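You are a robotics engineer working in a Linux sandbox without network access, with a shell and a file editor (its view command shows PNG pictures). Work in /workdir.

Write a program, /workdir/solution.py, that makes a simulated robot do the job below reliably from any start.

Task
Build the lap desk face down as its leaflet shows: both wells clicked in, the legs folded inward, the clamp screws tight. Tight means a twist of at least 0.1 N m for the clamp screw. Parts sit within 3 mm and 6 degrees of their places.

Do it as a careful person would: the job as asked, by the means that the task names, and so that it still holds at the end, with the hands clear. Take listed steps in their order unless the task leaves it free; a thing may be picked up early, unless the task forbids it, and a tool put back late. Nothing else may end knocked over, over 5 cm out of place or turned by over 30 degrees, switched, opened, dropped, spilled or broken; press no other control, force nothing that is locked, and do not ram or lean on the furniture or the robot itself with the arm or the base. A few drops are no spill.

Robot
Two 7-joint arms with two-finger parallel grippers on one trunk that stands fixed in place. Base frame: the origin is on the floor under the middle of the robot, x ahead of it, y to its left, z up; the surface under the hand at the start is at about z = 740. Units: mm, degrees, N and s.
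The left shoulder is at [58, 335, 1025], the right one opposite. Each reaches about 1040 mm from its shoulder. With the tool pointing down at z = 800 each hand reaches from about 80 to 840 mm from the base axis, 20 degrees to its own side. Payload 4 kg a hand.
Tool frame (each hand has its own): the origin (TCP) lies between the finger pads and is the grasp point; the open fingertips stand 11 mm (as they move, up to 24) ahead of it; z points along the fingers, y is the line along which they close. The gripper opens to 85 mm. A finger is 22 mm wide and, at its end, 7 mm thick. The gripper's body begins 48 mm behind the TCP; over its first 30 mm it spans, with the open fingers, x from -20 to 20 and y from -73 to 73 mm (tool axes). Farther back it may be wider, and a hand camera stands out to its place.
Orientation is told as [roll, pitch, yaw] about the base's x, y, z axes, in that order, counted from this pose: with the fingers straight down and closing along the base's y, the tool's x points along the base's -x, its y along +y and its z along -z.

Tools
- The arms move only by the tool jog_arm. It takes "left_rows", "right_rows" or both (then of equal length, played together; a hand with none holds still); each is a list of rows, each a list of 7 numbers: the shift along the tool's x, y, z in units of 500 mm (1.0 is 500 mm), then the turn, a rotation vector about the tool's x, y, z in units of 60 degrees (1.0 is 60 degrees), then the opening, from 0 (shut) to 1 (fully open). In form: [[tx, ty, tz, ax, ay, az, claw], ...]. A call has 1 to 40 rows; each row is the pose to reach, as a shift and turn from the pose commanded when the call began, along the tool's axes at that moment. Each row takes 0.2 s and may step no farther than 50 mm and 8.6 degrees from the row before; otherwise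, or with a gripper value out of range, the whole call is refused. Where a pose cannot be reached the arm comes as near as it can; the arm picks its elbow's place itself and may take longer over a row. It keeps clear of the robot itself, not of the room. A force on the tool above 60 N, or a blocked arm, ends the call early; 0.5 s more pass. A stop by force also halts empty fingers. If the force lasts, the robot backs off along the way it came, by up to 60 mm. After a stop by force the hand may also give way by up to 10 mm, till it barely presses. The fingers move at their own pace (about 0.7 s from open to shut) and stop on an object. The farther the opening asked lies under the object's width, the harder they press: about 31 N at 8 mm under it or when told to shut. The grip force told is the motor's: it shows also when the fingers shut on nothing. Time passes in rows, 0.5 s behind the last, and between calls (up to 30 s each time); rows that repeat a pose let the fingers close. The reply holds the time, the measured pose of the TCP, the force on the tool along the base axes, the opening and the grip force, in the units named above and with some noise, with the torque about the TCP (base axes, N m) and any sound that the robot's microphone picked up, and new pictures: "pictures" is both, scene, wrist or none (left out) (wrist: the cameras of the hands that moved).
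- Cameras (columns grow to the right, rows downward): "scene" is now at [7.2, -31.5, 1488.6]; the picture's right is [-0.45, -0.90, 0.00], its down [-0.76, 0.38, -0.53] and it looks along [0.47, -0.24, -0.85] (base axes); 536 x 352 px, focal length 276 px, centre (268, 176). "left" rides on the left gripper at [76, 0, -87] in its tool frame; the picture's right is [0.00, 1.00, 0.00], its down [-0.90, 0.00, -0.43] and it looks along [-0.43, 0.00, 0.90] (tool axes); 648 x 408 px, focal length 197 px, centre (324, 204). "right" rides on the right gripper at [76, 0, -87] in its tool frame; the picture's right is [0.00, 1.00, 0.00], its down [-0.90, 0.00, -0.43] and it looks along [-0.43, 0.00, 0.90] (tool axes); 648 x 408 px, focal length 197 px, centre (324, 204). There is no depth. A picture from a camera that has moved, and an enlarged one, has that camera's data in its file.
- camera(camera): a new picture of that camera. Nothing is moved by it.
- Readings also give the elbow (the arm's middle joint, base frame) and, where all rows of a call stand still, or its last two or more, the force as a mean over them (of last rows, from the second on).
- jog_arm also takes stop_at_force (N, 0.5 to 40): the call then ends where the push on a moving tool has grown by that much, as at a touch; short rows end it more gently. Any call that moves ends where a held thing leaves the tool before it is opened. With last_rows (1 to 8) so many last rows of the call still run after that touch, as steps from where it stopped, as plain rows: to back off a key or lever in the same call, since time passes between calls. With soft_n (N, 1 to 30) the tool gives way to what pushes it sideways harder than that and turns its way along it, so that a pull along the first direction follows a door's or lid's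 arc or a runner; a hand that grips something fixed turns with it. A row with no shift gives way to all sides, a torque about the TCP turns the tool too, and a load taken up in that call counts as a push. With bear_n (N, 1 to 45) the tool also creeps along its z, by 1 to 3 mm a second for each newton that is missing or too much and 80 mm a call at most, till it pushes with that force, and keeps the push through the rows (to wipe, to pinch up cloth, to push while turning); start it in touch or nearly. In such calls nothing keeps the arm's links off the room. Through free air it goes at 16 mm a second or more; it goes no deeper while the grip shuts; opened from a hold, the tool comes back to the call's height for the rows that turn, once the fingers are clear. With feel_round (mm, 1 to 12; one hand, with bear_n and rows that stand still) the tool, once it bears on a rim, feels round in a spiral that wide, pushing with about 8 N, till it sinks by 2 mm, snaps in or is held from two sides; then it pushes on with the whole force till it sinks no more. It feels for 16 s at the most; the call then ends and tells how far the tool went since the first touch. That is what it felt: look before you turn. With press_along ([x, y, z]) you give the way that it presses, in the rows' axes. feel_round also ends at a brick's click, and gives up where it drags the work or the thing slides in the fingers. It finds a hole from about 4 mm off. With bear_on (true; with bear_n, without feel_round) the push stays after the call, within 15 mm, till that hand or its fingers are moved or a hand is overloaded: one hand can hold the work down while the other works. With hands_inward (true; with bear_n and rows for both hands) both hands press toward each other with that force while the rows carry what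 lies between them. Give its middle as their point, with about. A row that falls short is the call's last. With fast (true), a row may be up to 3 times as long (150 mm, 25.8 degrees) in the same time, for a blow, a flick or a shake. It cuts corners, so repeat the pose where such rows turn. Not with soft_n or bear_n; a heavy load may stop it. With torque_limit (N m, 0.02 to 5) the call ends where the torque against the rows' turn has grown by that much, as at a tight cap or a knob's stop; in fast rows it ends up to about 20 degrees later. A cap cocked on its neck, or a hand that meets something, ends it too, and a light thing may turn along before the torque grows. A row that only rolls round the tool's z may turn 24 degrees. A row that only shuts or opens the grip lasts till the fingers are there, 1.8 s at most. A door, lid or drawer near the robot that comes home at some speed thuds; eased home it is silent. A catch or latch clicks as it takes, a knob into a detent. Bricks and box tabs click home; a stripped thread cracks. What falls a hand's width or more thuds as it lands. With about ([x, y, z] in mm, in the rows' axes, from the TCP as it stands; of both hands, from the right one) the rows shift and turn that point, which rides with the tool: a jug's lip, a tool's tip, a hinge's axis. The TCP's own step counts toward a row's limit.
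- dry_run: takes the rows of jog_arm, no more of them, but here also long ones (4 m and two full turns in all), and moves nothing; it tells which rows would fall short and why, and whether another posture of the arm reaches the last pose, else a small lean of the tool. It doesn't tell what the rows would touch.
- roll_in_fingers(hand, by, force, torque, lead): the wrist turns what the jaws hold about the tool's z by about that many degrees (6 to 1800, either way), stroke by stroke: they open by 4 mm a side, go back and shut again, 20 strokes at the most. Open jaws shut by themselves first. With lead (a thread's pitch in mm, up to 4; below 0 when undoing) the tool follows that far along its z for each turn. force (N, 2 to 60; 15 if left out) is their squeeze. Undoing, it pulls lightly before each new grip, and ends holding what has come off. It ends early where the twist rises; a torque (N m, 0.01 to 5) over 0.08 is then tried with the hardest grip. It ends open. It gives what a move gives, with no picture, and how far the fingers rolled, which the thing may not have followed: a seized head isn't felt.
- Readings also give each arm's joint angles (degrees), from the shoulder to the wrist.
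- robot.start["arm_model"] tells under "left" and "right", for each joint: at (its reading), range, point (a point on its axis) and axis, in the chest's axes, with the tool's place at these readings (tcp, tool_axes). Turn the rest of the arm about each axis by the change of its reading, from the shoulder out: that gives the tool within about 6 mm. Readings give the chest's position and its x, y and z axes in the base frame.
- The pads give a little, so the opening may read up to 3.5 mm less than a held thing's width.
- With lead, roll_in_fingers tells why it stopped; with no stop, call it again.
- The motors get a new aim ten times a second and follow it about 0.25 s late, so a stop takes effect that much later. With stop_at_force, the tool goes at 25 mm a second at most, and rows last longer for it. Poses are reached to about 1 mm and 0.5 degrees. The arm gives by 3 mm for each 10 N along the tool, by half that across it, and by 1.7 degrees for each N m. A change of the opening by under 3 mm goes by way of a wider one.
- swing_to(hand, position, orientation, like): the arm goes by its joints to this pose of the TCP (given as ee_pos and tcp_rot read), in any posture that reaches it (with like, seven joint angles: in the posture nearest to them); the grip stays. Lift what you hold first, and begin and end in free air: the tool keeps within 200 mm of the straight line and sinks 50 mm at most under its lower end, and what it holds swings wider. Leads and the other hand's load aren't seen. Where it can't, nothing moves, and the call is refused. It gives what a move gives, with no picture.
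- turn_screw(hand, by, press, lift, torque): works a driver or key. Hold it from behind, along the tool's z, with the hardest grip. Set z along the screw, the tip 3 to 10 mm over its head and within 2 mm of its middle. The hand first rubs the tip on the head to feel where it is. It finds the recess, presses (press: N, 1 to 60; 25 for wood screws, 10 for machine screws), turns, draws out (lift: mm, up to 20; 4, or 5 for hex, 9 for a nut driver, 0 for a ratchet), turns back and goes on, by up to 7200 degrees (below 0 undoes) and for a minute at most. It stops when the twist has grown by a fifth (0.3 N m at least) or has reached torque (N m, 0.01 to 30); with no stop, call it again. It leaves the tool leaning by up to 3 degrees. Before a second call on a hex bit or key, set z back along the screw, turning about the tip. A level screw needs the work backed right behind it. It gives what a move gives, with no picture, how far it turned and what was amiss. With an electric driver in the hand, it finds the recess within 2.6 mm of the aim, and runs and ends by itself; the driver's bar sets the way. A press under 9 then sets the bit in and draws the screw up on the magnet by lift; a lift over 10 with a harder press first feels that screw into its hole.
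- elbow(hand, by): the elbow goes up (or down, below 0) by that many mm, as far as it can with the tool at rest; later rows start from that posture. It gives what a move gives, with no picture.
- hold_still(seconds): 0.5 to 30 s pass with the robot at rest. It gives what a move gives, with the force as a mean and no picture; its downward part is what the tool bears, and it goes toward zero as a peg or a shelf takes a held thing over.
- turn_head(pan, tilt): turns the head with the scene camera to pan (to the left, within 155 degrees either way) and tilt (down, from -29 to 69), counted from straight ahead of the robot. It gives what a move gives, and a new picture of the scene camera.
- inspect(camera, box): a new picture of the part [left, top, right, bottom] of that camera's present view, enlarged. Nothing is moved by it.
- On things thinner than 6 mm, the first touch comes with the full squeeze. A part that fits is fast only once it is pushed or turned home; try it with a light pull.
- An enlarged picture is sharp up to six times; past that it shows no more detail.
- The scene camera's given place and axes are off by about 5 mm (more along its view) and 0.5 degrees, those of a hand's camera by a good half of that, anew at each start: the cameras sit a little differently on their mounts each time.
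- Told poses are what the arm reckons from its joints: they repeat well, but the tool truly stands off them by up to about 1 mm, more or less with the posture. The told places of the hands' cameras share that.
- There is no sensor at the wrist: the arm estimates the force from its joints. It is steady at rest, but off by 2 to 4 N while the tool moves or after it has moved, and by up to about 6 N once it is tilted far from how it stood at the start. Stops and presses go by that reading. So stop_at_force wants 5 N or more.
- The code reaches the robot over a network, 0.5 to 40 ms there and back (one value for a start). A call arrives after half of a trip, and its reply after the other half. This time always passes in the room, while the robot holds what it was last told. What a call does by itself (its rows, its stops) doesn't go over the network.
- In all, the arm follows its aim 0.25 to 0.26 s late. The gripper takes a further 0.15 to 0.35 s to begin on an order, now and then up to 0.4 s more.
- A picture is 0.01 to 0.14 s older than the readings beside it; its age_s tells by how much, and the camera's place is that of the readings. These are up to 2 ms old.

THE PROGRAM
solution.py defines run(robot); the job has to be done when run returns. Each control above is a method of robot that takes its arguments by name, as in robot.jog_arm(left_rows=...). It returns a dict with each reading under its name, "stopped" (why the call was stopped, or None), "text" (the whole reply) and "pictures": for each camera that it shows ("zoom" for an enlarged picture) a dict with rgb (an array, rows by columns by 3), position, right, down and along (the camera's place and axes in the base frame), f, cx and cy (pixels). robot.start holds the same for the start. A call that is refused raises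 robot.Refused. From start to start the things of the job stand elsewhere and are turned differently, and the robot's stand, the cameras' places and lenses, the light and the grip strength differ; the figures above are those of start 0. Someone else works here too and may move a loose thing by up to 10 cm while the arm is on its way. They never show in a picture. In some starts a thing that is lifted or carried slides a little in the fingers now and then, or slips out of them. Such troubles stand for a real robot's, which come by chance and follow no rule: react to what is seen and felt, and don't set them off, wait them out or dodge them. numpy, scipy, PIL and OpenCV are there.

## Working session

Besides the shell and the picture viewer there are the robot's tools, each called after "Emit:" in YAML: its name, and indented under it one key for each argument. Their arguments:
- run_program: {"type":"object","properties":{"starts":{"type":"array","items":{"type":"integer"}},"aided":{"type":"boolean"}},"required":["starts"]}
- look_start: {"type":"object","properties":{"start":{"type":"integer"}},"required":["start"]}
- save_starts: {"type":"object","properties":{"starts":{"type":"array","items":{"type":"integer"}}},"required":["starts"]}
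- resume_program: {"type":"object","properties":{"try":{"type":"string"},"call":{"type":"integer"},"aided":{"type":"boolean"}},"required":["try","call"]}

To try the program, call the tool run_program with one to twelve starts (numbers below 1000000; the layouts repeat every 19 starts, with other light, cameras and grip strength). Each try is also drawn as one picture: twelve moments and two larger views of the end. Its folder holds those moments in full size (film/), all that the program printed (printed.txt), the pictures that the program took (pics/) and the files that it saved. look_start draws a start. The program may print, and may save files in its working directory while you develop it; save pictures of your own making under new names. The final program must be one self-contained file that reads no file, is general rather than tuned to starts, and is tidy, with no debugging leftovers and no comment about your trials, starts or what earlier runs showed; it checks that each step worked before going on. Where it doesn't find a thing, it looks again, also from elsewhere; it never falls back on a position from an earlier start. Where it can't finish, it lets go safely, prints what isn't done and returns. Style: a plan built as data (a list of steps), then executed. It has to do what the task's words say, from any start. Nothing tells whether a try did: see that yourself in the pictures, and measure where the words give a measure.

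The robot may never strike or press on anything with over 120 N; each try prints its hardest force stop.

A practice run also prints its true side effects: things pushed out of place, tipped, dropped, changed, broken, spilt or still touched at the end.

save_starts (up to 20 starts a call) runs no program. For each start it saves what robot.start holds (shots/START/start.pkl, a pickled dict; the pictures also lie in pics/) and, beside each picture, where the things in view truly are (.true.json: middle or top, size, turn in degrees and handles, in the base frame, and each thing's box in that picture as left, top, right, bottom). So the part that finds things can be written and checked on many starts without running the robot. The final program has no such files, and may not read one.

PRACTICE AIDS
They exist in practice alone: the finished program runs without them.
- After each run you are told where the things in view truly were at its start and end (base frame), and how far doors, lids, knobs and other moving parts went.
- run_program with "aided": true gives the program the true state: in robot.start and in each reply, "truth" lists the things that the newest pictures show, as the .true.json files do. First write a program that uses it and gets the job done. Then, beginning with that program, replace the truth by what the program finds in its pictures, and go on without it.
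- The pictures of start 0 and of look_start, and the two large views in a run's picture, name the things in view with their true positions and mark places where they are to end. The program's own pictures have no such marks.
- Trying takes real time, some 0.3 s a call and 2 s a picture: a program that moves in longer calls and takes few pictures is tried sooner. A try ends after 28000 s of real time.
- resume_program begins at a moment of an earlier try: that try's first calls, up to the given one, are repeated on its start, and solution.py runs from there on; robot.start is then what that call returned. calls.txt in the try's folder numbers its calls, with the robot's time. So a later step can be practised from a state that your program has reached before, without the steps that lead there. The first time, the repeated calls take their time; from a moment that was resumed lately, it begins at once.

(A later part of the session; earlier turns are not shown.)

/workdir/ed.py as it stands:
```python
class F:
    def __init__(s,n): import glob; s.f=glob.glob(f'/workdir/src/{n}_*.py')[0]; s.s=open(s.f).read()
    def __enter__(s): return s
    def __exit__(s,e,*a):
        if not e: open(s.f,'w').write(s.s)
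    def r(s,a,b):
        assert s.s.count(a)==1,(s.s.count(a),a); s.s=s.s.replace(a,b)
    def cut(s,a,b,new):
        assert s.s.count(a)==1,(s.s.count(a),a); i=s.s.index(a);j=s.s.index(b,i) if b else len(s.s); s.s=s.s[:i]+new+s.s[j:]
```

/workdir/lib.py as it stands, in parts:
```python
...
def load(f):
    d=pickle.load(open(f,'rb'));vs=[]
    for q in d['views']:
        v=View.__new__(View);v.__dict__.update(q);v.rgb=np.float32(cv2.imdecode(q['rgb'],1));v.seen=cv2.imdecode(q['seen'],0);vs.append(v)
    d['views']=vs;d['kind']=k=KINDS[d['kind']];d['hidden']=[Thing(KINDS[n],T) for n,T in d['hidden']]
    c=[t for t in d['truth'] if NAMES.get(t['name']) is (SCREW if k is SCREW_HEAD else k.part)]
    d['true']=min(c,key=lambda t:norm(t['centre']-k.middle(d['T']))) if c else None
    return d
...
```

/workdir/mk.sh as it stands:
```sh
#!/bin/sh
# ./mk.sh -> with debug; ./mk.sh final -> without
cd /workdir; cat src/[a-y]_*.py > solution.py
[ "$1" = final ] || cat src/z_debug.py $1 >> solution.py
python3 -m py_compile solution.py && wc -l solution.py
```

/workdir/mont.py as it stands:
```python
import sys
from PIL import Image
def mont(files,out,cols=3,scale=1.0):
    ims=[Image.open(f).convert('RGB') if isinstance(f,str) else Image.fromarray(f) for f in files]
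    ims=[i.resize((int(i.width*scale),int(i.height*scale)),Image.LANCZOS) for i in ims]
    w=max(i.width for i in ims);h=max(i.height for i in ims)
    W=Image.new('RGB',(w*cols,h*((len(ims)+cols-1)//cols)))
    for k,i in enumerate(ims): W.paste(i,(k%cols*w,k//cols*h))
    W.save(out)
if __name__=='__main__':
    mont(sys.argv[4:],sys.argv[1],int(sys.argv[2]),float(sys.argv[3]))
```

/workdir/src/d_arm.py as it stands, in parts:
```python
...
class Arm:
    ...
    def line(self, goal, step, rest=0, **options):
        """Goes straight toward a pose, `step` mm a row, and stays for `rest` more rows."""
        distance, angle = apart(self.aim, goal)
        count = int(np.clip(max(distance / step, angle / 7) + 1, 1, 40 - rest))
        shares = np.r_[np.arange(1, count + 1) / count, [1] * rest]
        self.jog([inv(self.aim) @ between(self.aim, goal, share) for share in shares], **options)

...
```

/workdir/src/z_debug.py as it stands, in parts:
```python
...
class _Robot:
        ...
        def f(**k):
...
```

```bash
cd /workdir && grep "SEE 0[678][0-9] see_board" runs/047_start135/log.txt | cut -c1-170 | head -13; grep "#309 \|#310 \|#332 \|#333 " runs/047_start135/log.txt | cut -c1-190; ls runs/047_start135/pics | sed -n 150,154p; python3 - <<'E'
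import json,glob
for r in sorted(glob.glob('/workdir/runs/047_*')):
    a=[json.load(open(f)).get('age_s') for f in sorted(glob.glob(r+'/pics/*.json')) if 'true' not in f]
    print(r[-3:],a[60:66],end=' | ')
E
python3 mont.py v/m.png 3 1 runs/047_start135/see062.png runs/047_start135/see068.png runs/047_start135/see069.png
```

```text
 419.1 #237 SEE 060 see_board board s1.00 mid[394.28 -66.35 746.  ] ypr[-85.82   0.    -0.01] d[ 0.44 -0.01  0.  ] TRUE [395, -67, 755] y-86 t0
 427.1 #244 SEE 062 see_board board s1.00 mid[394.43 -66.23 745.9 ] ypr[-85.87  -0.    -0.01] d[ 0.15  0.12 -0.1 ] TRUE [395, -67, 755] y-86 t0
 463.1 #266 SEE 064 see_board board s1.00 mid[392.92 -66.37 745.7 ] ypr[-85.95  -0.    -0.02] d[-1.51 -0.14 -0.3 ] TRUE [394, -67, 755] y-86 t0
 498.6 #288 SEE 066 see_board board s1.00 mid[392.45 -66.41 746.12] ypr[-85.76   0.01  -0.  ] d[-0.46 -0.04  0.12] TRUE [394, -68, 755] y-86 t0
 536.0 #311 SEE 068 see_board board s1.00 mid[391.08 -66.07 745.39] ypr[-85.78  -0.02  -0.03] d[-1.38  0.34 -0.61] TRUE [393, -67, 755] y-86 t0
 573.8 #334 SEE 070 see_board board s1.00 mid[390.01 -66.81 745.68] ypr[-85.6   -0.01  -0.02] d[-1.06 -0.74 -0.32] TRUE [391, -68, 755] y-85 t0
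 595.8 #349 SEE 072 see_board board s1.00 mid[389.72 -67.75 745.56] ypr[-85.1   -0.02  -0.02] d[-0.29 -0.94 -0.44] TRUE [391, -68, 755] y-85 t0
 632.6 #372 SEE 074 see_board board s1.00 mid[387.77 -67.41 745.64] ypr[-85.33  -0.    -0.02] d[-1.95  0.35 -0.36] TRUE [390, -68, 755] y-85 t0
 655.3 #387 SEE 076 see_board board s0.99 mid[387.76 -68.35 745.6 ] ypr[-84.75  -0.02  -0.02] d[-0.01 -0.94 -0.4 ] TRUE [389, -68, 755] y-85 t0
 677.4 #402 SEE 078 see_board board s1.00 mid[387.33 -68.04 745.51] ypr[-84.39  -0.02  -0.03] d[-0.43  0.31 -0.49] TRUE [388, -69, 755] y-84 t0
 700.4 #417 SEE 080 see_board board s1.00 mid[385.88 -68.13 745.9 ] ypr[-84.41   0.01  -0.02] d[-1.45 -0.08 -0.1 ] TRUE [387, -69, 755] y-84 t0
 708.5 #424 SEE 082 see_board board s1.00 mid[385.59 -68.43 745.94] ypr[-84.32   0.01  -0.01] d[-0.29 -0.3  -0.06] TRUE [387, -69, 755] y-84 t0
 795.6 #450 SEE 088 see_board board s0.98 mid[386.78 -69.46 746.15] ypr[-84.06   0.01   0.01] d[ 1.19 -1.03  0.15] TRUE [387, -69, 755] y-84 t0
 533.9 #309    r jog_a 2x[0.0, 0.0, 0.0, 0.0, 0.0, 0.0, 19.0]  p[433.4, 88.8, 795.4] r[0.0, 0.0, -130.9] F[-1.0, -0.5, -0.7] T0.13 g19.1/0.0 q3,7=50.9,33.8 ey11
 536.0 #310    r jog_a 6x[0.0, 0.0, 0.0, -0.0, -0.0, -135.0, 19.0]  p[433.2, 89.6, 795.6] r[0.1, -0.1, 4.4] F[0.5, -0.9, 4.3] T-0.08 g19.1/0.3 q3,7=-44.8,106.2 ey-183
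 571.6 #332    r jog_a 2x[0.0, 0.0, 0.0, 0.0, 0.0, 0.0, 19.0]  p[431.5, 89.8, 795.1] r[-0.1, 0.2, -130.8] F[-0.6, -1.2, 1.4] T0.01 g19.1/0.0 q3,7=51.2,34.2 ey11
 573.8 #333    r jog_a 6x[0.0, 0.0, 0.0, -0.0, -0.0, -135.0, 19.0]  p[432.2, 89.9, 795.7] r[0.0, 0.0, 4.4] F[0.5, -1.9, 1.8] T0.08 g19.1/0.1 q3,7=-44.7,106.2 ey-182
278_zoom.png
300_right.json
300_right.png
301_zoom.json
301_zoom.png
128 [0.088, 0.099, 0.106, 0.08, 0.086, 0.097] | 129 [0.041, 0.023, 0.026, 0.025, 0.034, 0.044] | 133 [0.043, 0.053, 0.03, 0.044, 0.051, 0.047] | 134 [0.027, 0.034, 0.034, 0.048, 0.049, 0.051] | 135 [0.132, 0.117, 0.125, 0.128, 0.134, 0.131] | 136 [0.112, 0.112, 0.121, 0.098, 0.127, 0.127] | 138 [0.037, 0.048, 0.044, 0.04, 0.027, 0.027] | 139 [0.032, 0.047, 0.04, 0.041, 0.032, 0.031] | 140 [0.046, 0.029, 0.025, 0.048, 0.048, 0.048] | 141 [0.036, 0.037, 0.023, 0.02, 0.043, 0.042] | 142 [0.1, 0.117, 0.094, 0.094, 0.104, 0.102] | 143 [0.09, 0.089, 0.075, 0.085, 0.065, 0.088] | 
```

View /workdir/v/m.png

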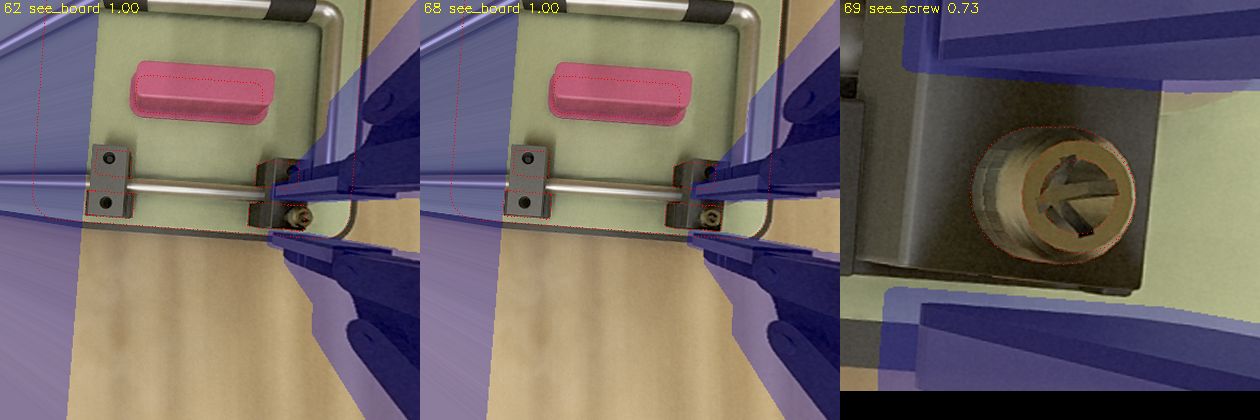

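```bash
cd /workdir && cat > t39.py <<'E'
import json,glob,re,sys,numpy as np
out=[]
for r in sorted(sum((glob.glob(f'runs/{a}_*') for a in sys.argv[1:]),[])):
    a=[json.load(open(f)).get('age_s') for f in sorted(glob.glob(r+'/pics/*.json')) if 'true' not in f]
    P=[];z=0
    for l in open(r+'/log.txt'):
        m=re.search(r'see_screw.*TRUE \[.*, (\d+)\]',l)
        if m: z=int(m[1])
        m=re.search(r'proud (\S+) same (\S+)',l)
        if m and z==765 and float(m[2])>.85: P.append(float(m[1]))
    if P: out.append((round(float(np.mean([x for x in a if x])),3),r[5:],len(P),round(min(P),1),round(max(P),1)))
for o in sorted(out): print(*o,end=' | ')
E
python3 t39.py 034 045 047
```

```text
0.03 034_start42 5 -0.4 0.3 | 0.03 045_start127 8 -0.3 0.7 | 0.031 047_start139 4 -0.3 0.6 | 0.032 047_start141 4 -0.1 0.6 | 0.033 045_start125 4 -0.9 0.8 | 0.034 034_start38 4 -0.8 -0.2 | 0.034 034_start40 4 0.0 0.5 | 0.034 047_start129 5 0.1 0.5 | 0.035 034_start39 4 -0.1 0.8 | 0.035 034_start43 4 0.2 0.7 | 0.036 034_start41 4 0.1 0.6 | 0.036 045_start129 4 0.2 1.1 | 0.036 045_start130 5 0.0 0.3 | 0.038 034_start46 5 -0.5 0.8 | 0.038 034_start49 9 0.2 1.2 | 0.038 047_start134 4 -0.3 0.6 | 0.039 047_start133 4 -0.1 0.5 | 0.039 047_start138 4 0.1 0.8 | 0.04 047_start140 5 -0.2 1.0 | 0.078 045_start132 4 0.4 1.0 | 0.08 047_start143 5 0.0 0.9 | 0.085 034_start47 4 -0.2 0.8 | 0.092 045_start137 6 -0.1 1.4 | 0.092 047_start128 6 -0.2 0.8 | 0.095 045_start128 4 -0.1 0.9 | 0.096 034_start48 4 -0.3 0.5 | 0.098 045_start124 5 -0.4 1.4 | 0.1 034_start44 4 -0.4 0.8 | 0.102 034_start45 4 -0.5 0.3 | 0.104 045_start131 6 -0.6 1.2 | 0.104 047_start142 4 -0.2 0.8 | 0.108 045_start126 8 0.0 1.6 | 0.112 045_start121 8 -0.6 1.4 | 0.112 047_start136 4 -0.1 0.9 | 0.125 047_start135 9 -0.2 2.8 | 
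```

```bash
cd /workdir && cat > t40.py <<'E'
import glob,re,sys,numpy as np
def nums(s): return np.array([float(x) for x in re.findall(r'-?\d+\.?\d*',s)])
A=[]
for r in sorted(sum((glob.glob(f'runs/{a}_*') for a in sys.argv[1:]),[])):
    ys=None;cmd=0
    for l in open(r+'/log.txt'):
        if '== tighten' in l: ys=None;cmd=0
        m=re.search(r'x\[0.0, 0.0, 0.0, -?0.0, -?0.0, (\S+), 0.0\].* g\S+/(\S+)',l)
        if m: cmd+=float(m[1])
        m=re.search(r'see_screw.*ypr\[(.*?)\].*TRUE \[.*, (\d+)\] y(\S+)',l)
        if m: y=float(m[3])-nums(m[1])[0]; z=int(m[2])
        m=re.search(r'#(\d+) proud (\S+) same (\S+)',l)
        if m:
            if ys is not None and cmd>40: A.append((float(m[3]),cmd,round((ys-y)%360),round((cmd-(ys-y)+30)%360-30),z,float(m[2]),r[5:],m[1]))
            ys=y;cmd=0
print(len(A))
hi=[a for a in A if a[0]>.8]
print('same>.8 and turned >20:',[a for a in hi if 20<a[2]<345][:12])
print('turn at same>.9',np.percentile([(a[2]+180)%360-180 for a in A if a[0]>.9],[0,50,90,100]))
print('slip while z>765',np.percentile([a[3] for a in A if a[4]>765],[0,1,50,99,100]),'max same',max(a[0] for a in A if a[4]>765))
print('not turned but same<.9',sorted(a[0] for a in A if abs((a[2]+180)%360-180)<4 and a[0]<.93 and a[1]<140)[:20])
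E
python3 t40.py 034 045 047
```

```text
1077
same>.8 and turned >20: []
turn at same>.9 [0. 1. 2. 7.]
slip while z>765 [-8.   -5.    1.   10.36 14.  ] max same 0.66
not turned but same<.9 [0.791, 0.796, 0.815, 0.82, 0.843, 0.845, 0.856, 0.857, 0.859, 0.867, 0.869, 0.869, 0.871, 0.884, 0.889, 0.891, 0.891, 0.897, 0.898, 0.898]
```

```bash
cd /workdir && cat > e23.py <<'E'
from ed import F
with F('g') as f:
    f.r('''        arm.line(hand, 4, rest=2)
        before = None
        for _ in range(24):
''','''        before = None
        for _ in range(24):
            arm.line(hand, 4, rest=2)   # pictures lag, so the hand has to be at rest
''')
    f.r("proud < 1.2 and","proud < 2 and")
E
python3 e23.py && ./mk.sh && python3 lint.py
```

```text
1633 solution.py
undefined []
unused ['__init__', '__post_init__', '_', '__getattr__']
attrs never read []
long [1523, 1529, 1543, 1547, 1549, 1554, 1559, 1563, 1566, 1567, 1568, 1573, 1575, 1579, 1587, 1588, 1591, 1592, 1601, 1611, 1613, 1620, 1621, 1622, 1623, 1626] lines 1633
['import pickle, time, traceback, warnings', "_D = dict(log=open('log.txt', 'w'), n=0, t=0, truth={}, k=0, calls=0, B=None)", 'def note(*a):', "    c = [t for t in _D['truth'] if _NAMES.get(t['name']) is (SCREW if kind is SCREW_HEAD else kind.part)]", '    note(f"CLEAR {w[0]:.0f} at {w[1]:.2f} {w[2]} low {min(o[3] for o in out):.0f} wall {min(o[4] for o in out):.0f} load {arm.load and arm.load.kind.name}")', "                note(name, 'REFUSED', e); raise", "            if r.get('truth') and r.get('pictures'): _D['truth'] = r['truth']", "            if name == 'turn_head': _D['struth'] = r.get('truth') or []", '                note(\'  \', h[0], name[:5], \'\' if rows is None else f"{len(rows)}x{np.round(np.array(rows[-1]) * ([500] * 3 + [60] * 3 + [85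]), 1).tolist()}",', '        note(f"SEE {_D[\'n\']:03d} {_D.get(\'fn\')} {kind.name if kind is kind.part else \'LYING\'} s{s:.2f} mid{kind.middle(T)} ypr{_six(T)[3:]} d{kind.middle(T) - kind.middle(guesses[0])}", _near(kind, kind.middle(T)))', '        cv2.imwrite(f"see{_D[\'n\']:03d}.png", im[..., ::-1])', "            pickle.dump(dict(fn=_D.get('fn'), views=[dict(rgb=cv2.imencode('.png', np.uint8(v.rgb + .5))[1], seen=cv2.imencode('.png', v.seen)[1], camera=v.camera, eye=v.eye, low=v.low, level=v.level, scale=v.scale) for v in views],", '                         kind=kind.name if kind is kind.part else \'lying\', guesses=guesses, span=span, spread=spread, frame=frame, hidden=[(t.kind.name, t.T) for t in hidden], T=T, s=s, truth=_D[\'truth\'], tool=_D[\'B\'].arm.T, gap=_D[\'B\'].arm.gap), open(f"see{_D[\'n\']:03d}.pkl", \'wb\'))', "        if not name.startswith('see'): note('==', name, *[getattr(x, 'name', '') for x in a])", "            note('!!', name, e); raise", "        if name == 'choose': note('   chose', r[0].name, _six(r[1].T), _six(r[1].T @ r[2].T @ DOWN), r[2].opening)", '            note(f"proud {r[1]:.2f} same {same:.3f}", apply(inv(self.arm.T), r[0]))', "        if name == 'insert': note('   inserted', r)", "        if name == 'see_load': note('   load', _six(self.arm.load.T @ DOWN))", "        if name == 'calibrate_hand': note('   cal', _six(a[0].mount), _six(self.board))", "            note('   loose', [(t.kind.name[:5] if t.kind is t.kind.part else 'LYING', *_six(t.T)[:4].round().astype(int).tolist(), round(t.sureness, 2)) for t in S.loose])", '            for n, v in zip((\'\', \'b\', \'c\'), _D[\'views\']): cv2.imwrite(f"survey{_D[\'k\']}{n}.jpg", _draw(v, [(t.kind, t.T) for t in S.loose], 1092).transpose(1, 0, 2)[::-1, ::-1, ::-1])', "            note('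   truth', [(t['name'][-5:], *map(int, t['centre']), t['tilt']) for t in _D['struth'] if t['name'] in _NAMES and not any(apart(pose(*t['centre']), pose(*f.kind.middle(f.T)))[0] < 8 for f in self.fitted())] if _D['k'] > 1 else '')", '            pickle.dump(dict(pics=_D[\'pics\'], cams=[v.camera for v in _D.pop(\'views\')], truth=_D[\'struth\'], board=self.board, fitted=[(t.kind.name, t.T) for t in self.fitted()]), open(f"survey{_D[\'k\']}.pkl", \'wb\'))']
```

Emit:
run_program:
  starts: [135,129,144,145,146,147,148,149,150,151,152,153]
  aided: true

```text
start 135: the program ran to its end; ended at 1376 s after 754 calls; force stops 0; side effects: none; picture: runs/048_start135/film.png
truly, at the start (base frame, mm): desk board middle [395.0, -67.0, 755.0], turned -86.0 degrees; folding leg middle [371.0, -367.0, 745.0], turned -17.0 degrees; folding leg middle [646.0, -327.0, 745.0], turned -102.0 degrees; leg clamp middle [509.0, 207.0, 744.0], turned 163.0 degrees; leg clamp middle [556.0, -62.0, 744.0], turned -3.0 degrees; leg clamp middle [452.0, 193.0, 744.0], turned -83.0 degrees; leg clamp middle [633.0, -147.0, 744.0], turned -98.0 degrees; clamp screw middle [487.0, 139.0, 751.0], turned -144.0 degrees; clamp screw middle [586.0, -134.0, 751.0], turned -74.0 degrees; clamp screw middle [540.0, -133.0, 751.0], turned 105.0 degrees; clamp screw middle [574.0, 155.0, 751.0], turned -174.0 degrees; pen well middle [571.0, -200.0, 753.0], turned -89.0 degrees; crayon well middle [712.0, -138.0, 752.0], turned 79.0 degrees; screw holder middle [620.0, 50.0, 746.0], turned -90.0 degrees; assembly screwdriver middle [706.0, 25.0, 755.0], turned -82.0 degrees; bangle middle [575.0, 300.0, 747.0], turned 130.0 degrees
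truly, at the end (base frame, mm): desk board middle [397.0, -65.0, 755.0], turned -86.0 degrees; folding leg middle [401.0, -145.0, 757.0], turned 94.0 degrees; folding leg middle [392.0, 16.0, 757.0], turned -86.0 degrees; leg clamp middle [439.0, 78.0, 767.0], turned -87.0 degrees; leg clamp middle [457.0, -201.0, 767.0], turned 92.0 degrees; leg clamp middle [336.0, 72.0, 767.0], turned 93.0 degrees; leg clamp middle [354.0, -207.0, 767.0], turned -88.0 degrees; clamp screw middle [354.0, -220.0, 765.0], turned -180.0 degrees; clamp screw middle [458.0, -214.0, 765.0], turned 0.0 degrees; pen well middle [401.0, -143.0, 757.0], turned -176.0 degrees; crayon well middle [392.0, 13.0, 756.0], turned -86.0 degrees; bangle middle [570.0, 395.0, 747.0], turned -150.0 degrees; bangle middle [575.0, 300.0, 747.0], turned 130.0 degrees
sim 1376 real 1424 cpu 30

start 129: the program ran to its end; ended at 1457 s after 753 calls; force stops 0; side effects: none; picture: runs/048_start129/film.png
truly, at the start (base frame, mm): desk board middle [452.0, -131.0, 755.0], turned -90.0 degrees; folding leg middle [476.0, -392.0, 745.0], turned -89.0 degrees; folding leg middle [702.0, -397.0, 745.0], turned -105.0 degrees; leg clamp middle [460.0, 106.0, 744.0], turned 100.0 degrees; leg clamp middle [662.0, 130.0, 744.0], turned -44.0 degrees; leg clamp middle [807.0, 66.0, 744.0], turned 95.0 degrees; leg clamp middle [664.0, -110.0, 744.0], turned -4.0 degrees; clamp screw middle [588.0, -105.0, 751.0], turned 91.0 degrees; clamp screw middle [764.0, -183.0, 751.0], turned 161.0 degrees; clamp screw middle [711.0, -218.0, 751.0], turned 168.0 degrees; clamp screw middle [506.0, 173.0, 751.0], turned 154.0 degrees; pen well middle [640.0, -251.0, 753.0], turned -153.0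 degrees; crayon well middle [663.0, -168.0, 752.0], turned -93.0 degrees; bangle middle [625.0, 250.0, 747.0], turned 130.0 degrees; screw holder middle [670.0, 0.0, 746.0], turned -90.0 degrees; bangle middle [720.0, 250.0, 747.0], turned -173.0 degrees
truly, at the end (base frame, mm): desk board middle [448.0, -132.0, 755.0], turned -93.0 degrees; folding leg middle [444.0, -212.0, 757.0], turned 87.0 degrees; folding leg middle [452.0, -51.0, 757.0], turned -93.0 degrees; leg clamp middle [403.0, 11.0, 767.0], turned -93.0 degrees; leg clamp middle [507.0, 5.0, 767.0], turned 88.0 degrees; leg clamp middle [492.0, -274.0, 767.0], turned -93.0 degrees; leg clamp middle [389.0, -269.0, 767.0], turned -93.0 degrees; clamp screw middle [507.0, 18.0, 765.0], turned -17.0 degrees; clamp screw middle [492.0, -287.0, 765.0], turned 52.0 degrees; clamp screw middle [388.0, -281.0, 765.0], turned 59.0 degrees; clamp screw middle [404.0, 23.0, 765.0], turned 44.0 degrees; pen well middle [444.0, -210.0, 757.0], turned 114.0 degrees; crayon well middle [452.0, -54.0, 756.0], turned 87.0 degrees
sim 1457 real 1495 cpu 29

start 144: the program ran to its end; ended at 1268 s after 740 calls; force stops 0; side effects: none; picture: runs/048_start144/film.png
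truly, at the start (base frame, mm): desk board middle [407.0, -133.0, 755.0], turned -87.0 degrees; folding leg middle [369.0, -411.0, 745.0], turned -95.0 degrees; folding leg middle [590.0, -421.0, 745.0], turned -63.0 degrees; leg clamp middle [450.0, 102.0, 744.0], turned -166.0 degrees; leg clamp middle [667.0, -262.0, 744.0], turned 107.0 degrees; leg clamp middle [657.0, -103.0, 744.0], turned -159.0 degrees; leg clamp middle [597.0, -111.0, 744.0], turned 173.0 degrees; clamp screw middle [641.0, 101.0, 751.0], turned 128.0 degrees; clamp screw middle [552.0, -77.0, 751.0], turned -149.0 degrees; clamp screw middle [579.0, 133.0, 751.0], turned -155.0 degrees; clamp screw middle [513.0, 149.0, 751.0], turned -172.0 degrees; pen well middle [586.0, -262.0, 753.0], turned -138.0 degrees; crayon well middle [619.0, -165.0, 752.0], turned -96.0 degrees; bangle middle [575.0, 250.0, 747.0], turned 130.0 degrees; screw holder middle [620.0, 0.0, 746.0], turned -90.0 degrees; bangle middle [670.0, 250.0, 747.0], turned -173.0 degrees
truly, at the end (base frame, mm): desk board middle [405.0, -134.0, 755.0], turned -89.0 degrees; folding leg middle [406.0, -214.0, 757.0], turned 91.0 degrees; folding leg middle [404.0, -54.0, 757.0], turned -90.0 degrees; leg clamp middle [455.0, 6.0, 767.0], turned 90.0 degrees; leg clamp middle [355.0, -275.0, 767.0], turned 89.0 degrees; leg clamp middle [351.0, 5.0, 767.0], turned 91.0 degrees; leg clamp middle [459.0, -274.0, 767.0], turned 90.0 degrees; clamp screw middle [458.0, -287.0, 765.0], turned 12.0 degrees; clamp screw middle [354.0, -288.0, 765.0], turned 95.0 degrees; clamp screw middle [352.0, 18.0, 765.0], turned 89.0 degrees; clamp screw middle [455.0, 19.0, 765.0], turned 72.0 degrees; pen well middle [406.0, -212.0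, 757.0], turned 131.0 degrees; crayon well middle [404.0, -56.0, 756.0], turned 90.0 degrees; bangle middle [570.0, 345.0, 747.0], turned -150.0 degrees
sim 1268 real 1341 cpu 29

start 145: the program ran to its end; ended at 1249 s after 728 calls; force stops 0; side effects: none; picture: runs/048_start145/film.png
truly, at the start (base frame, mm): desk board middle [345.0, -69.0, 755.0], turned -87.0 degrees; folding leg middle [322.0, -355.0, 745.0], turned -84.0 degrees; folding leg middle [542.0, -359.0, 745.0], turned -104.0 degrees; leg clamp middle [411.0, 146.0, 744.0], turned -162.0 degrees; leg clamp middle [649.0, -190.0, 744.0], turned 87.0 degrees; leg clamp middle [512.0, -39.0, 744.0], turned -35.0 degrees; leg clamp middle [520.0, -107.0, 744.0], turned -46.0 degrees; clamp screw middle [455.0, 203.0, 751.0], turned 41.0 degrees; clamp screw middle [489.0, 139.0, 751.0], turned 64.0 degrees; clamp screw middle [498.0, 78.0, 751.0], turned -88.0 degrees; pen well middle [520.0, -205.0, 753.0], turned 111.0 degrees; crayon well middle [604.0, -127.0, 752.0], turned -84.0 degrees; bangle middle [525.0, 300.0, 747.0], turned 130.0 degrees; screw holder middle [570.0, 50.0, 746.0], turned -90.0 degrees; bangle middle [620.0, 300.0, 747.0], turned -173.0 degrees; assembly screwdriver middle [644.0, 28.0, 755.0], turned -90.0 degrees
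truly, at the end (base frame, mm): desk board middle [340.0, -72.0, 755.0], turned -88.0 degrees; folding leg middle [344.0, -152.0, 757.0], turned 92.0 degrees; folding leg middle [338.0, 8.0, 757.0], turned -88.0 degrees; leg clamp middle [388.0, 69.0, 767.0], turned 93.0 degrees; leg clamp middle [293.0, -213.0, 767.0], turned 90.0 degrees; leg clamp middle [284.0, 66.0, 767.0], turned 91.0 degrees; leg clamp middle [396.0, -210.0, 767.0], turned 93.0 degrees; clamp screw middle [293.0, -226.0, 765.0], turned 131.0 degrees; clamp screw middle [284.0, 79.0, 765.0], turned -50.0 degrees; clamp screw middle [397.0, -223.0, 765.0], turned 158.0 degrees; pen well middle [343.0, -150.0, 757.0], turned 24.0 degrees; crayon well middle [338.0, 6.0, 756.0], turned 92.0 degrees; bangle middle [520.0, 395.0, 747.0], turned -150.0 degrees; bangle middle [525.0, 300.0, 747.0], turned 130.0 degrees
sim 1249 real 1282 cpu 30

start 146: the program ran to its end; ended at 1323 s after 783 calls; force stops 0; side effects: none; picture: runs/048_start146/film.png
truly, at the start (base frame, mm): desk board middle [339.0, -55.0, 755.0], turned -90.0 degrees; folding leg middle [318.0, -370.0, 745.0], turned -101.0 degrees; folding leg middle [517.0, -372.0, 745.0], turned 173.0 degrees; leg clamp middle [503.0, -22.0, 744.0], turned 15.0 degrees; leg clamp middle [531.0, -156.0, 744.0], turned -167.0 degrees; leg clamp middle [396.0, 234.0, 744.0], turned 36.0 degrees; leg clamp middle [456.0, 205.0, 744.0], turned 58.0 degrees; clamp screw middle [502.0, 31.0, 751.0], turned 142.0 degrees; clamp screw middle [385.0, 191.0, 751.0], turned -164.0 degrees; clamp screw middle [548.0, -67.0, 751.0], turned -81.0 degrees; clamp screw middle [626.0, -285.0, 751.0], turned 88.0 degrees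; pen well middle [532.0, -226.0, 753.0], turned 90.0 degrees; crayon well middle [627.0, -170.0, 752.0], turned -44.0 degrees; screw holder middle [570.0, 50.0, 746.0], turned -90.0 degrees; bangle middle [525.0, 300.0, 747.0], turned 130.0 degrees; bangle middle [620.0, 300.0, 747.0], turned -173.0 degrees
truly, at the end (base frame, mm): desk board middle [339.0, -53.0, 755.0], turned -91.0 degrees; folding leg middle [339.0, -134.0, 757.0], turned 89.0 degrees; folding leg middle [341.0, 27.0, 757.0], turned -91.0 degrees; leg clamp middle [390.0, -194.0, 767.0], turned -91.0 degrees; leg clamp middle [285.0, -193.0, 767.0], turned 88.0 degrees; leg clamp middle [393.0, 85.0, 767.0], turned -92.0 degrees; leg clamp middle [290.0, 87.0, 767.0], turned -93.0 degrees; clamp screw middle [389.0, -207.0, 765.0], turned 167.0 degrees; clamp screw middle [285.0, -205.0, 765.0], turned -160.0 degrees; pen well middle [338.0, -131.0, 757.0], turned -2.0 degrees; crayon well middle [341.0, 25.0, 756.0], turned 89.0 degrees; bangle middle [520.0, 395.0, 747.0], turned -150.0 degrees; bangle middle [525.0, 300.0, 747.0], turned 130.0 degrees
sim 1323 real 1416 cpu 30

start 147: the program ran to its end; ended at 1262 s after 749 calls; force stops 0; side effects: none; picture: runs/048_start147/film.png
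truly, at the start (base frame, mm): desk board middle [445.0, 45.0, 755.0], turned -86.0 degrees; folding leg middle [400.0, -349.0, 745.0], turned -91.0 degrees; folding leg middle [607.0, -345.0, 745.0], turned -100.0 degrees; leg clamp middle [602.0, 164.0, 744.0], turned 178.0 degrees; leg clamp middle [507.0, -187.0, 744.0], turned 158.0 degrees; leg clamp middle [446.0, -196.0, 744.0], turned -99.0 degrees; leg clamp middle [587.0, -226.0, 744.0], turned -111.0 degrees; clamp screw middle [591.0, 127.0, 751.0], turned 39.0 degrees; clamp screw middle [618.0, -168.0, 751.0], turned -17.0 degrees; clamp screw middle [652.0, -172.0, 751.0], turned 167.0 degrees; pen well middle [643.0, -92.0, 753.0], turned -112.0 degrees; crayon well middle [740.0, -179.0, 752.0], turned 155.0 degrees; bangle middle [625.0, 300.0, 747.0], turned 130.0 degrees; bangle middle [620.0, 395.0, 747.0], turned -150.0 degrees; bangle middle [720.0, 300.0, 747.0], turned -173.0 degrees; bangle middle [715.0, 395.0, 747.0], turned 107.0 degrees
truly, at the end (base frame, mm): desk board middle [445.0, 46.0, 755.0], turned -88.0 degrees; folding leg middle [449.0, -34.0, 757.0], turned 92.0 degrees; folding leg middle [442.0, 126.0, 757.0], turned -88.0 degrees; leg clamp middle [491.0, 187.0, 767.0], turned 92.0 degrees; leg clamp middle [387.0, 184.0, 767.0], turned -88.0 degrees; leg clamp middle [503.0, -92.0, 767.0], turned -90.0 degrees; leg clamp middle [399.0, -97.0, 767.0], turned 90.0 degrees; clamp screw middle [491.0, 200.0, 765.0], turned -72.0 degrees; clamp screw middle [387.0, 196.0, 765.0], turned -169.0 degrees; clamp screw middle [399.0, -109.0, 765.0], turned 58.0 degrees; pen well middle [448.0, -32.0, 757.0], turned 160.0 degrees; crayon well middle [442.0, 124.0, 756.0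], turned -88.0 degrees
sim 1262 real 1349 cpu 30

start 148: the program ran to its end; ended at 1382 s after 764 calls; force stops 0; side effects: none; picture: runs/048_start148/film.png
truly, at the start (base frame, mm): desk board middle [452.0, -131.0, 755.0], turned -90.0 degrees; folding leg middle [476.0, -392.0, 745.0], turned -89.0 degrees; folding leg middle [702.0, -397.0, 745.0], turned -105.0 degrees; leg clamp middle [460.0, 106.0, 744.0], turned 100.0 degrees; leg clamp middle [662.0, 130.0, 744.0], turned -44.0 degrees; leg clamp middle [807.0, 66.0, 744.0], turned 95.0 degrees; leg clamp middle [664.0, -110.0, 744.0], turned -4.0 degrees; clamp screw middle [588.0, -105.0, 751.0], turned 91.0 degrees; clamp screw middle [711.0, -218.0, 751.0], turned 168.0 degrees; clamp screw middle [506.0, 173.0, 751.0], turned 154.0 degrees; pen well middle [640.0, -251.0, 753.0], turned -153.0 degrees; crayon well middle [663.0, -168.0, 752.0], turned -93.0 degrees; bangle middle [625.0, 250.0, 747.0], turned 130.0 degrees; screw holder middle [670.0, 0.0, 746.0], turned -90.0 degrees; assembly screwdriver middle [728.0, -26.0, 755.0], turned -89.0 degrees; bangle middle [620.0, 345.0, 747.0], turned -150.0 degrees
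truly, at the end (base frame, mm): desk board middle [447.0, -122.0, 755.0], turned -91.0 degrees; folding leg middle [449.0, -42.0, 757.0], turned -91.0 degrees; folding leg middle [447.0, -203.0, 757.0], turned 89.0 degrees; leg clamp middle [397.0, 19.0, 767.0], turned -91.0 degrees; leg clamp middle [501.0, 17.0, 767.0], turned 89.0 degrees; leg clamp middle [497.0, -263.0, 767.0], turned -90.0 degrees; leg clamp middle [393.0, -261.0, 767.0], turned -90.0 degrees; clamp screw middle [502.0, 29.0, 765.0], turned -22.0 degrees; clamp screw middle [496.0, -276.0, 765.0], turned 51.0 degrees; clamp screw middle [392.0, -274.0, 765.0], turned 37.0 degrees; clamp screw middle [398.0, 31.0, 765.0], turned 42.0 degrees; pen well middle [446.0, -200.0, 757.0], turned 115.0 degrees; crayon well middle [448.0, -44.0, 756.0], turned 89.0 degrees
sim 1382 real 1395 cpu 28

start 149: the program ran to its end; ended at 1247 s after 742 calls; force stops 0; side effects: none; picture: runs/048_start149/film.png
truly, at the start (base frame, mm): desk board middle [403.0, 4.0, 755.0], turned 92.0 degrees; folding leg middle [369.0, -372.0, 745.0], turned 20.0 degrees; folding leg middle [592.0, -368.0, 745.0], turned 12.0 degrees; leg clamp middle [580.0, -70.0, 744.0], turned 59.0 degrees; leg clamp middle [655.0, 200.0, 744.0], turned -175.0 degrees; leg clamp middle [492.0, -223.0, 744.0], turned -61.0 degrees; leg clamp middle [565.0, 67.0, 744.0], turned -178.0 degrees; clamp screw middle [556.0, -191.0, 751.0], turned 123.0 degrees; clamp screw middle [638.0, 163.0, 751.0], turned -146.0 degrees; clamp screw middle [574.0, 16.0, 751.0], turned 74.0 degrees; pen well middle [637.0, -192.0, 753.0], turned 170.0 degrees; crayon well middle [378.0, -209.0, 752.0], turned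 91.0 degrees; screw holder middle [620.0, 50.0, 746.0], turned -90.0 degrees; bangle middle [575.0, 300.0, 747.0], turned 130.0 degrees; bangle middle [670.0, 300.0, 747.0], turned -173.0 degrees; assembly screwdriver middle [733.0, 33.0, 755.0], turned -87.0 degrees
truly, at the end (base frame, mm): desk board middle [398.0, 6.0, 755.0], turned 90.0 degrees; folding leg middle [398.0, -74.0, 757.0], turned 90.0 degrees; folding leg middle [398.0, 86.0, 757.0], turned -90.0 degrees; leg clamp middle [449.0, -134.0, 767.0], turned 90.0 degrees; leg clamp middle [450.0, 146.0, 767.0], turned -90.0 degrees; leg clamp middle [345.0, -134.0, 767.0], turned -89.0 degrees; leg clamp middle [346.0, 147.0, 767.0], turned -90.0 degrees; clamp screw middle [345.0, -146.0, 765.0], turned -168.0 degrees; clamp screw middle [451.0, 159.0, 765.0], turned -77.0 degrees; clamp screw middle [449.0, -147.0, 765.0], turned -158.0 degrees; clamp screw middle [347.0, 159.0, 765.0], turned 146.0 degrees; pen well middle [398.0, 84.0, 757.0], turned -101.0 degrees; crayon well middle [398.0, -72.0, 756.0], turned 90.0 degrees; bangle middle [570.0, 395.0, 747.0], turned -150.0 degrees; bangle middle [575.0, 300.0, 747.0], turned 130.0 degrees
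sim 1247 real 1301 cpu 29

start 150: the program ran to its end; ended at 1248 s after 779 calls; force stops 0; side effects: none; picture: runs/048_start150/film.png
truly, at the start (base frame, mm): desk board middle [344.0, 25.0, 755.0], turned 85.0 degrees; folding leg middle [308.0, -345.0, 745.0], turned -84.0 degrees; folding leg middle [582.0, -330.0, 745.0], turned -110.0 degrees; leg clamp middle [514.0, 102.0, 744.0], turned 26.0 degrees; leg clamp middle [513.0, 37.0, 744.0], turned 9.0 degrees; leg clamp middle [683.0, -108.0, 744.0], turned -108.0 degrees; leg clamp middle [625.0, -202.0, 744.0], turned -172.0 degrees; clamp screw middle [492.0, -144.0, 751.0], turned 8.0 degrees; clamp screw middle [633.0, 177.0, 751.0], turned -124.0 degrees; clamp screw middle [511.0, -117.0, 751.0], turned 177.0 degrees; clamp screw middle [515.0, -85.0, 751.0], turned -45.0 degrees; pen well middle [340.0, -209.0, 753.0], turned -179.0 degrees; crayon well middle [437.0, -200.0, 752.0], turned 85.0 degrees; screw holder middle [570.0, 50.0, 746.0], turned -90.0 degrees; bangle middle [525.0, 300.0, 747.0], turned 130.0 degrees; assembly screwdriver middle [659.0, 34.0, 755.0], turned -92.0 degrees
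truly, at the end (base frame, mm): desk board middle [346.0, 23.0, 755.0], turned 83.0 degrees; folding leg middle [338.0, -57.0, 757.0], turned 83.0 degrees; folding leg middle [355.0, 103.0, 757.0], turned -97.0 degrees; leg clamp middle [414.0, 155.0, 767.0], turned 81.0 degrees; leg clamp middle [310.0, 168.0, 767.0], turned 83.0 degrees; leg clamp middle [278.0, -110.0, 767.0], turned -97.0 degrees; leg clamp middle [382.0, -122.0, 767.0], turned -99.0 degrees; clamp screw middle [380.0, -135.0, 765.0], turned 68.0 degrees; clamp screw middle [277.0, -123.0, 765.0], turned -119.0 degrees; pen well middle [355.0, 100.0, 757.0], turned -95.0 degrees; crayon well middle [337.0, -55.0, 756.0], turned 83.0 degrees; bangle middle [520.0, 395.0, 747.0], turned -150.0 degrees; bangle middle [525.0, 300.0, 747.0], turned 130.0 degrees
sim 1248 real 1375 cpu 30

start 151: the program ran to its end; ended at 1295 s after 730 calls; force stops 0; side effects: none; picture: runs/048_start151/film.png
truly, at the start (base frame, mm): desk board middle [394.0, -80.0, 755.0], turned -91.0 degrees; folding leg middle [354.0, -419.0, 745.0], turned -177.0 degrees; folding leg middle [566.0, -420.0, 745.0], turned 117.0 degrees; leg clamp middle [552.0, 133.0, 744.0], turned 55.0 degrees; leg clamp middle [547.0, -84.0, 744.0], turned 124.0 degrees; leg clamp middle [724.0, 117.0, 744.0], turned 68.0 degrees; leg clamp middle [559.0, -250.0, 744.0], turned 129.0 degrees; clamp screw middle [735.0, -195.0, 751.0], turned -23.0 degrees; clamp screw middle [581.0, -20.0, 751.0], turned -13.0 degrees; clamp screw middle [539.0, -31.0, 751.0], turned 125.0 degrees; clamp screw middle [592.0, -85.0, 751.0], turned -68.0 degrees; pen well middle [656.0, -261.0, 753.0], turned 173.0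 degrees; crayon well middle [593.0, -160.0, 752.0], turned -85.0 degrees; bangle middle [575.0, 250.0, 747.0], turned 130.0 degrees; assembly screwdriver middle [709.0, -63.0, 755.0], turned -102.0 degrees; screw holder middle [620.0, 0.0, 746.0], turned -90.0 degrees
truly, at the end (base frame, mm): desk board middle [392.0, -79.0, 755.0], turned -92.0 degrees; folding leg middle [389.0, -159.0, 757.0], turned 88.0 degrees; folding leg middle [395.0, 1.0, 757.0], turned -92.0 degrees; leg clamp middle [344.0, 63.0, 767.0], turned -93.0 degrees; leg clamp middle [448.0, 59.0, 767.0], turned -92.0 degrees; leg clamp middle [336.0, -217.0, 767.0], turned -91.0 degrees; leg clamp middle [440.0, -220.0, 767.0], turned 90.0 degrees; clamp screw middle [439.0, -233.0, 765.0], turned -140.0 degrees; clamp screw middle [449.0, 72.0, 765.0], turned 173.0 degrees; pen well middle [390.0, -157.0, 757.0], turned 82.0 degrees; crayon well middle [395.0, -1.0, 756.0], turned 88.0 degrees; bangle middle [570.0, 345.0, 747.0], turned -150.0 degrees
sim 1295 real 1358 cpu 30

start 152: the program ran to its end; ended at 1309 s after 763 calls; force stops 0; side effects: none; picture: runs/048_start152/film.png
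truly, at the start (base frame, mm): desk board middle [336.0, -109.0, 755.0], turned -94.0 degrees; folding leg middle [335.0, -434.0, 745.0], turned -115.0 degrees; folding leg middle [612.0, -414.0, 745.0], turned -103.0 degrees; leg clamp middle [389.0, 153.0, 744.0], turned 158.0 degrees; leg clamp middle [522.0, -94.0, 744.0], turned -7.0 degrees; leg clamp middle [507.0, 103.0, 744.0], turned 104.0 degrees; leg clamp middle [611.0, 143.0, 744.0], turned -54.0 degrees; clamp screw middle [465.0, 117.0, 751.0], turned 125.0 degrees; clamp screw middle [663.0, -279.0, 751.0], turned -66.0 degrees; clamp screw middle [503.0, 0.0, 751.0], turned 69.0 degrees; clamp screw middle [627.0, -212.0, 751.0], turned 61.0 degrees; pen well middle [535.0, -247.0, 753.0], turned 98.0 degrees; crayon well middle [536.0, -169.0, 752.0], turned -85.0 degrees; assembly screwdriver middle [677.0, -76.0, 755.0], turned -85.0 degrees; screw holder middle [570.0, 0.0, 746.0], turned -90.0 degrees; bangle middle [525.0, 250.0, 747.0], turned 130.0 degrees
truly, at the end (base frame, mm): desk board middle [339.0, -101.0, 755.0], turned -96.0 degrees; folding leg middle [332.0, -181.0, 757.0], turned 84.0 degrees; folding leg middle [347.0, -21.0, 757.0], turned -96.0 degrees; leg clamp middle [302.0, 44.0, 767.0], turned -98.0 degrees; leg clamp middle [376.0, -245.0, 767.0], turned 85.0 degrees; leg clamp middle [273.0, -234.0, 767.0], turned -98.0 degrees; leg clamp middle [405.0, 34.0, 767.0], turned 84.0 degrees; clamp screw middle [375.0, -258.0, 765.0], turned 172.0 degrees; clamp screw middle [272.0, -247.0, 765.0], turned -16.0 degrees; pen well middle [331.0, -178.0, 757.0], turned 1.0 degrees; crayon well middle [348.0, -23.0, 756.0], turned 84.0 degrees; bangle middle [520.0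, 345.0, 747.0], turned -150.0 degrees
sim 1308 real 1373 cpu 30

start 153: the program ran to its end; ended at 1313 s after 742 calls; force stops 0; side effects: none; picture: runs/048_start153/film.png
truly, at the start (base frame, mm): desk board middle [332.0, -60.0, 755.0], turned -92.0 degrees; folding leg middle [312.0, -347.0, 745.0], turned -81.0 degrees; folding leg middle [568.0, -359.0, 745.0], turned -79.0 degrees; leg clamp middle [477.0, 76.0, 744.0], turned -98.0 degrees; leg clamp middle [366.0, 140.0, 744.0], turned 1.0 degrees; leg clamp middle [498.0, -9.0, 744.0], turned 27.0 degrees; leg clamp middle [521.0, -77.0, 744.0], turned -170.0 degrees; clamp screw middle [569.0, 197.0, 751.0], turned 87.0 degrees; clamp screw middle [612.0, -99.0, 751.0], turned -65.0 degrees; clamp screw middle [503.0, 204.0, 751.0], turned 24.0 degrees; clamp screw middle [638.0, -248.0, 751.0], turned -19.0 degrees; pen well middle [527.0, -168.0, 753.0], turned -102.0 degrees; crayon well middle [621.0, -178.0, 752.0], turned -4.0 degrees; bangle middle [525.0, 300.0, 747.0], turned 130.0 degrees; bangle middle [620.0, 300.0, 747.0], turned -173.0 degrees; bangle middle [520.0, 395.0, 747.0], turned -150.0 degrees
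truly, at the end (base frame, mm): desk board middle [331.0, -58.0, 755.0], turned -93.0 degrees; folding leg middle [327.0, -138.0, 757.0], turned 87.0 degrees; folding leg middle [335.0, 22.0, 757.0], turned -93.0 degrees; leg clamp middle [390.0, 79.0, 767.0], turned 87.0 degrees; leg clamp middle [287.0, 85.0, 767.0], turned -95.0 degrees; leg clamp middle [376.0, -200.0, 767.0], turned -94.0 degrees; leg clamp middle [272.0, -194.0, 767.0], turned 85.0 degrees; clamp screw middle [271.0, -208.0, 765.0], turned 179.0 degrees; clamp screw middle [375.0, -213.0, 765.0], turned -134.0 degrees; pen well middle [327.0, -136.0, 757.0], turned 164.0 degrees; crayon well middle [335.0, 20.0, 756.0], turned 87.0 degrees; bangle middle [520.0, 395.0, 747.0], turned -150.0 degrees; bangle middle [525.0, 300.0, 747.0], turned 130.0 degrees
sim 1313 real 1392 cpu 30
```

```bash
cd /workdir && ./mk.sh final && python3 lint.py; wc -l solution.py; python3 t39.py 048 2>&1 | tail -20; grep -l "leant on" runs/048_*/log.txt; md5sum solution.py
```

```text
1515 solution.py
undefined []
unused ['__post_init__', '__init__', '_']
attrs never read []
long [] lines 1515
[]
1515 solution.py
0.029 048_start148 6 0.1 0.5 | 0.034 048_start146 4 -0.3 0.1 | 0.035 048_start129 5 0.5 0.7 | 0.036 048_start152 4 -0.0 0.2 | 0.037 048_start147 4 0.1 0.5 | 0.037 048_start149 6 -0.1 0.5 | 0.037 048_start153 4 0.1 0.4 | 0.038 048_start151 4 0.2 0.5 | 0.039 048_start144 4 0.1 0.6 | 0.04 048_start150 4 -0.2 -0.0 | 0.125 048_start145 4 0.3 0.7 | 0.126 048_start135 5 0.2 0.7 | 20eb27d641e4a1725e35dbed58657eb5  solution.py
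```

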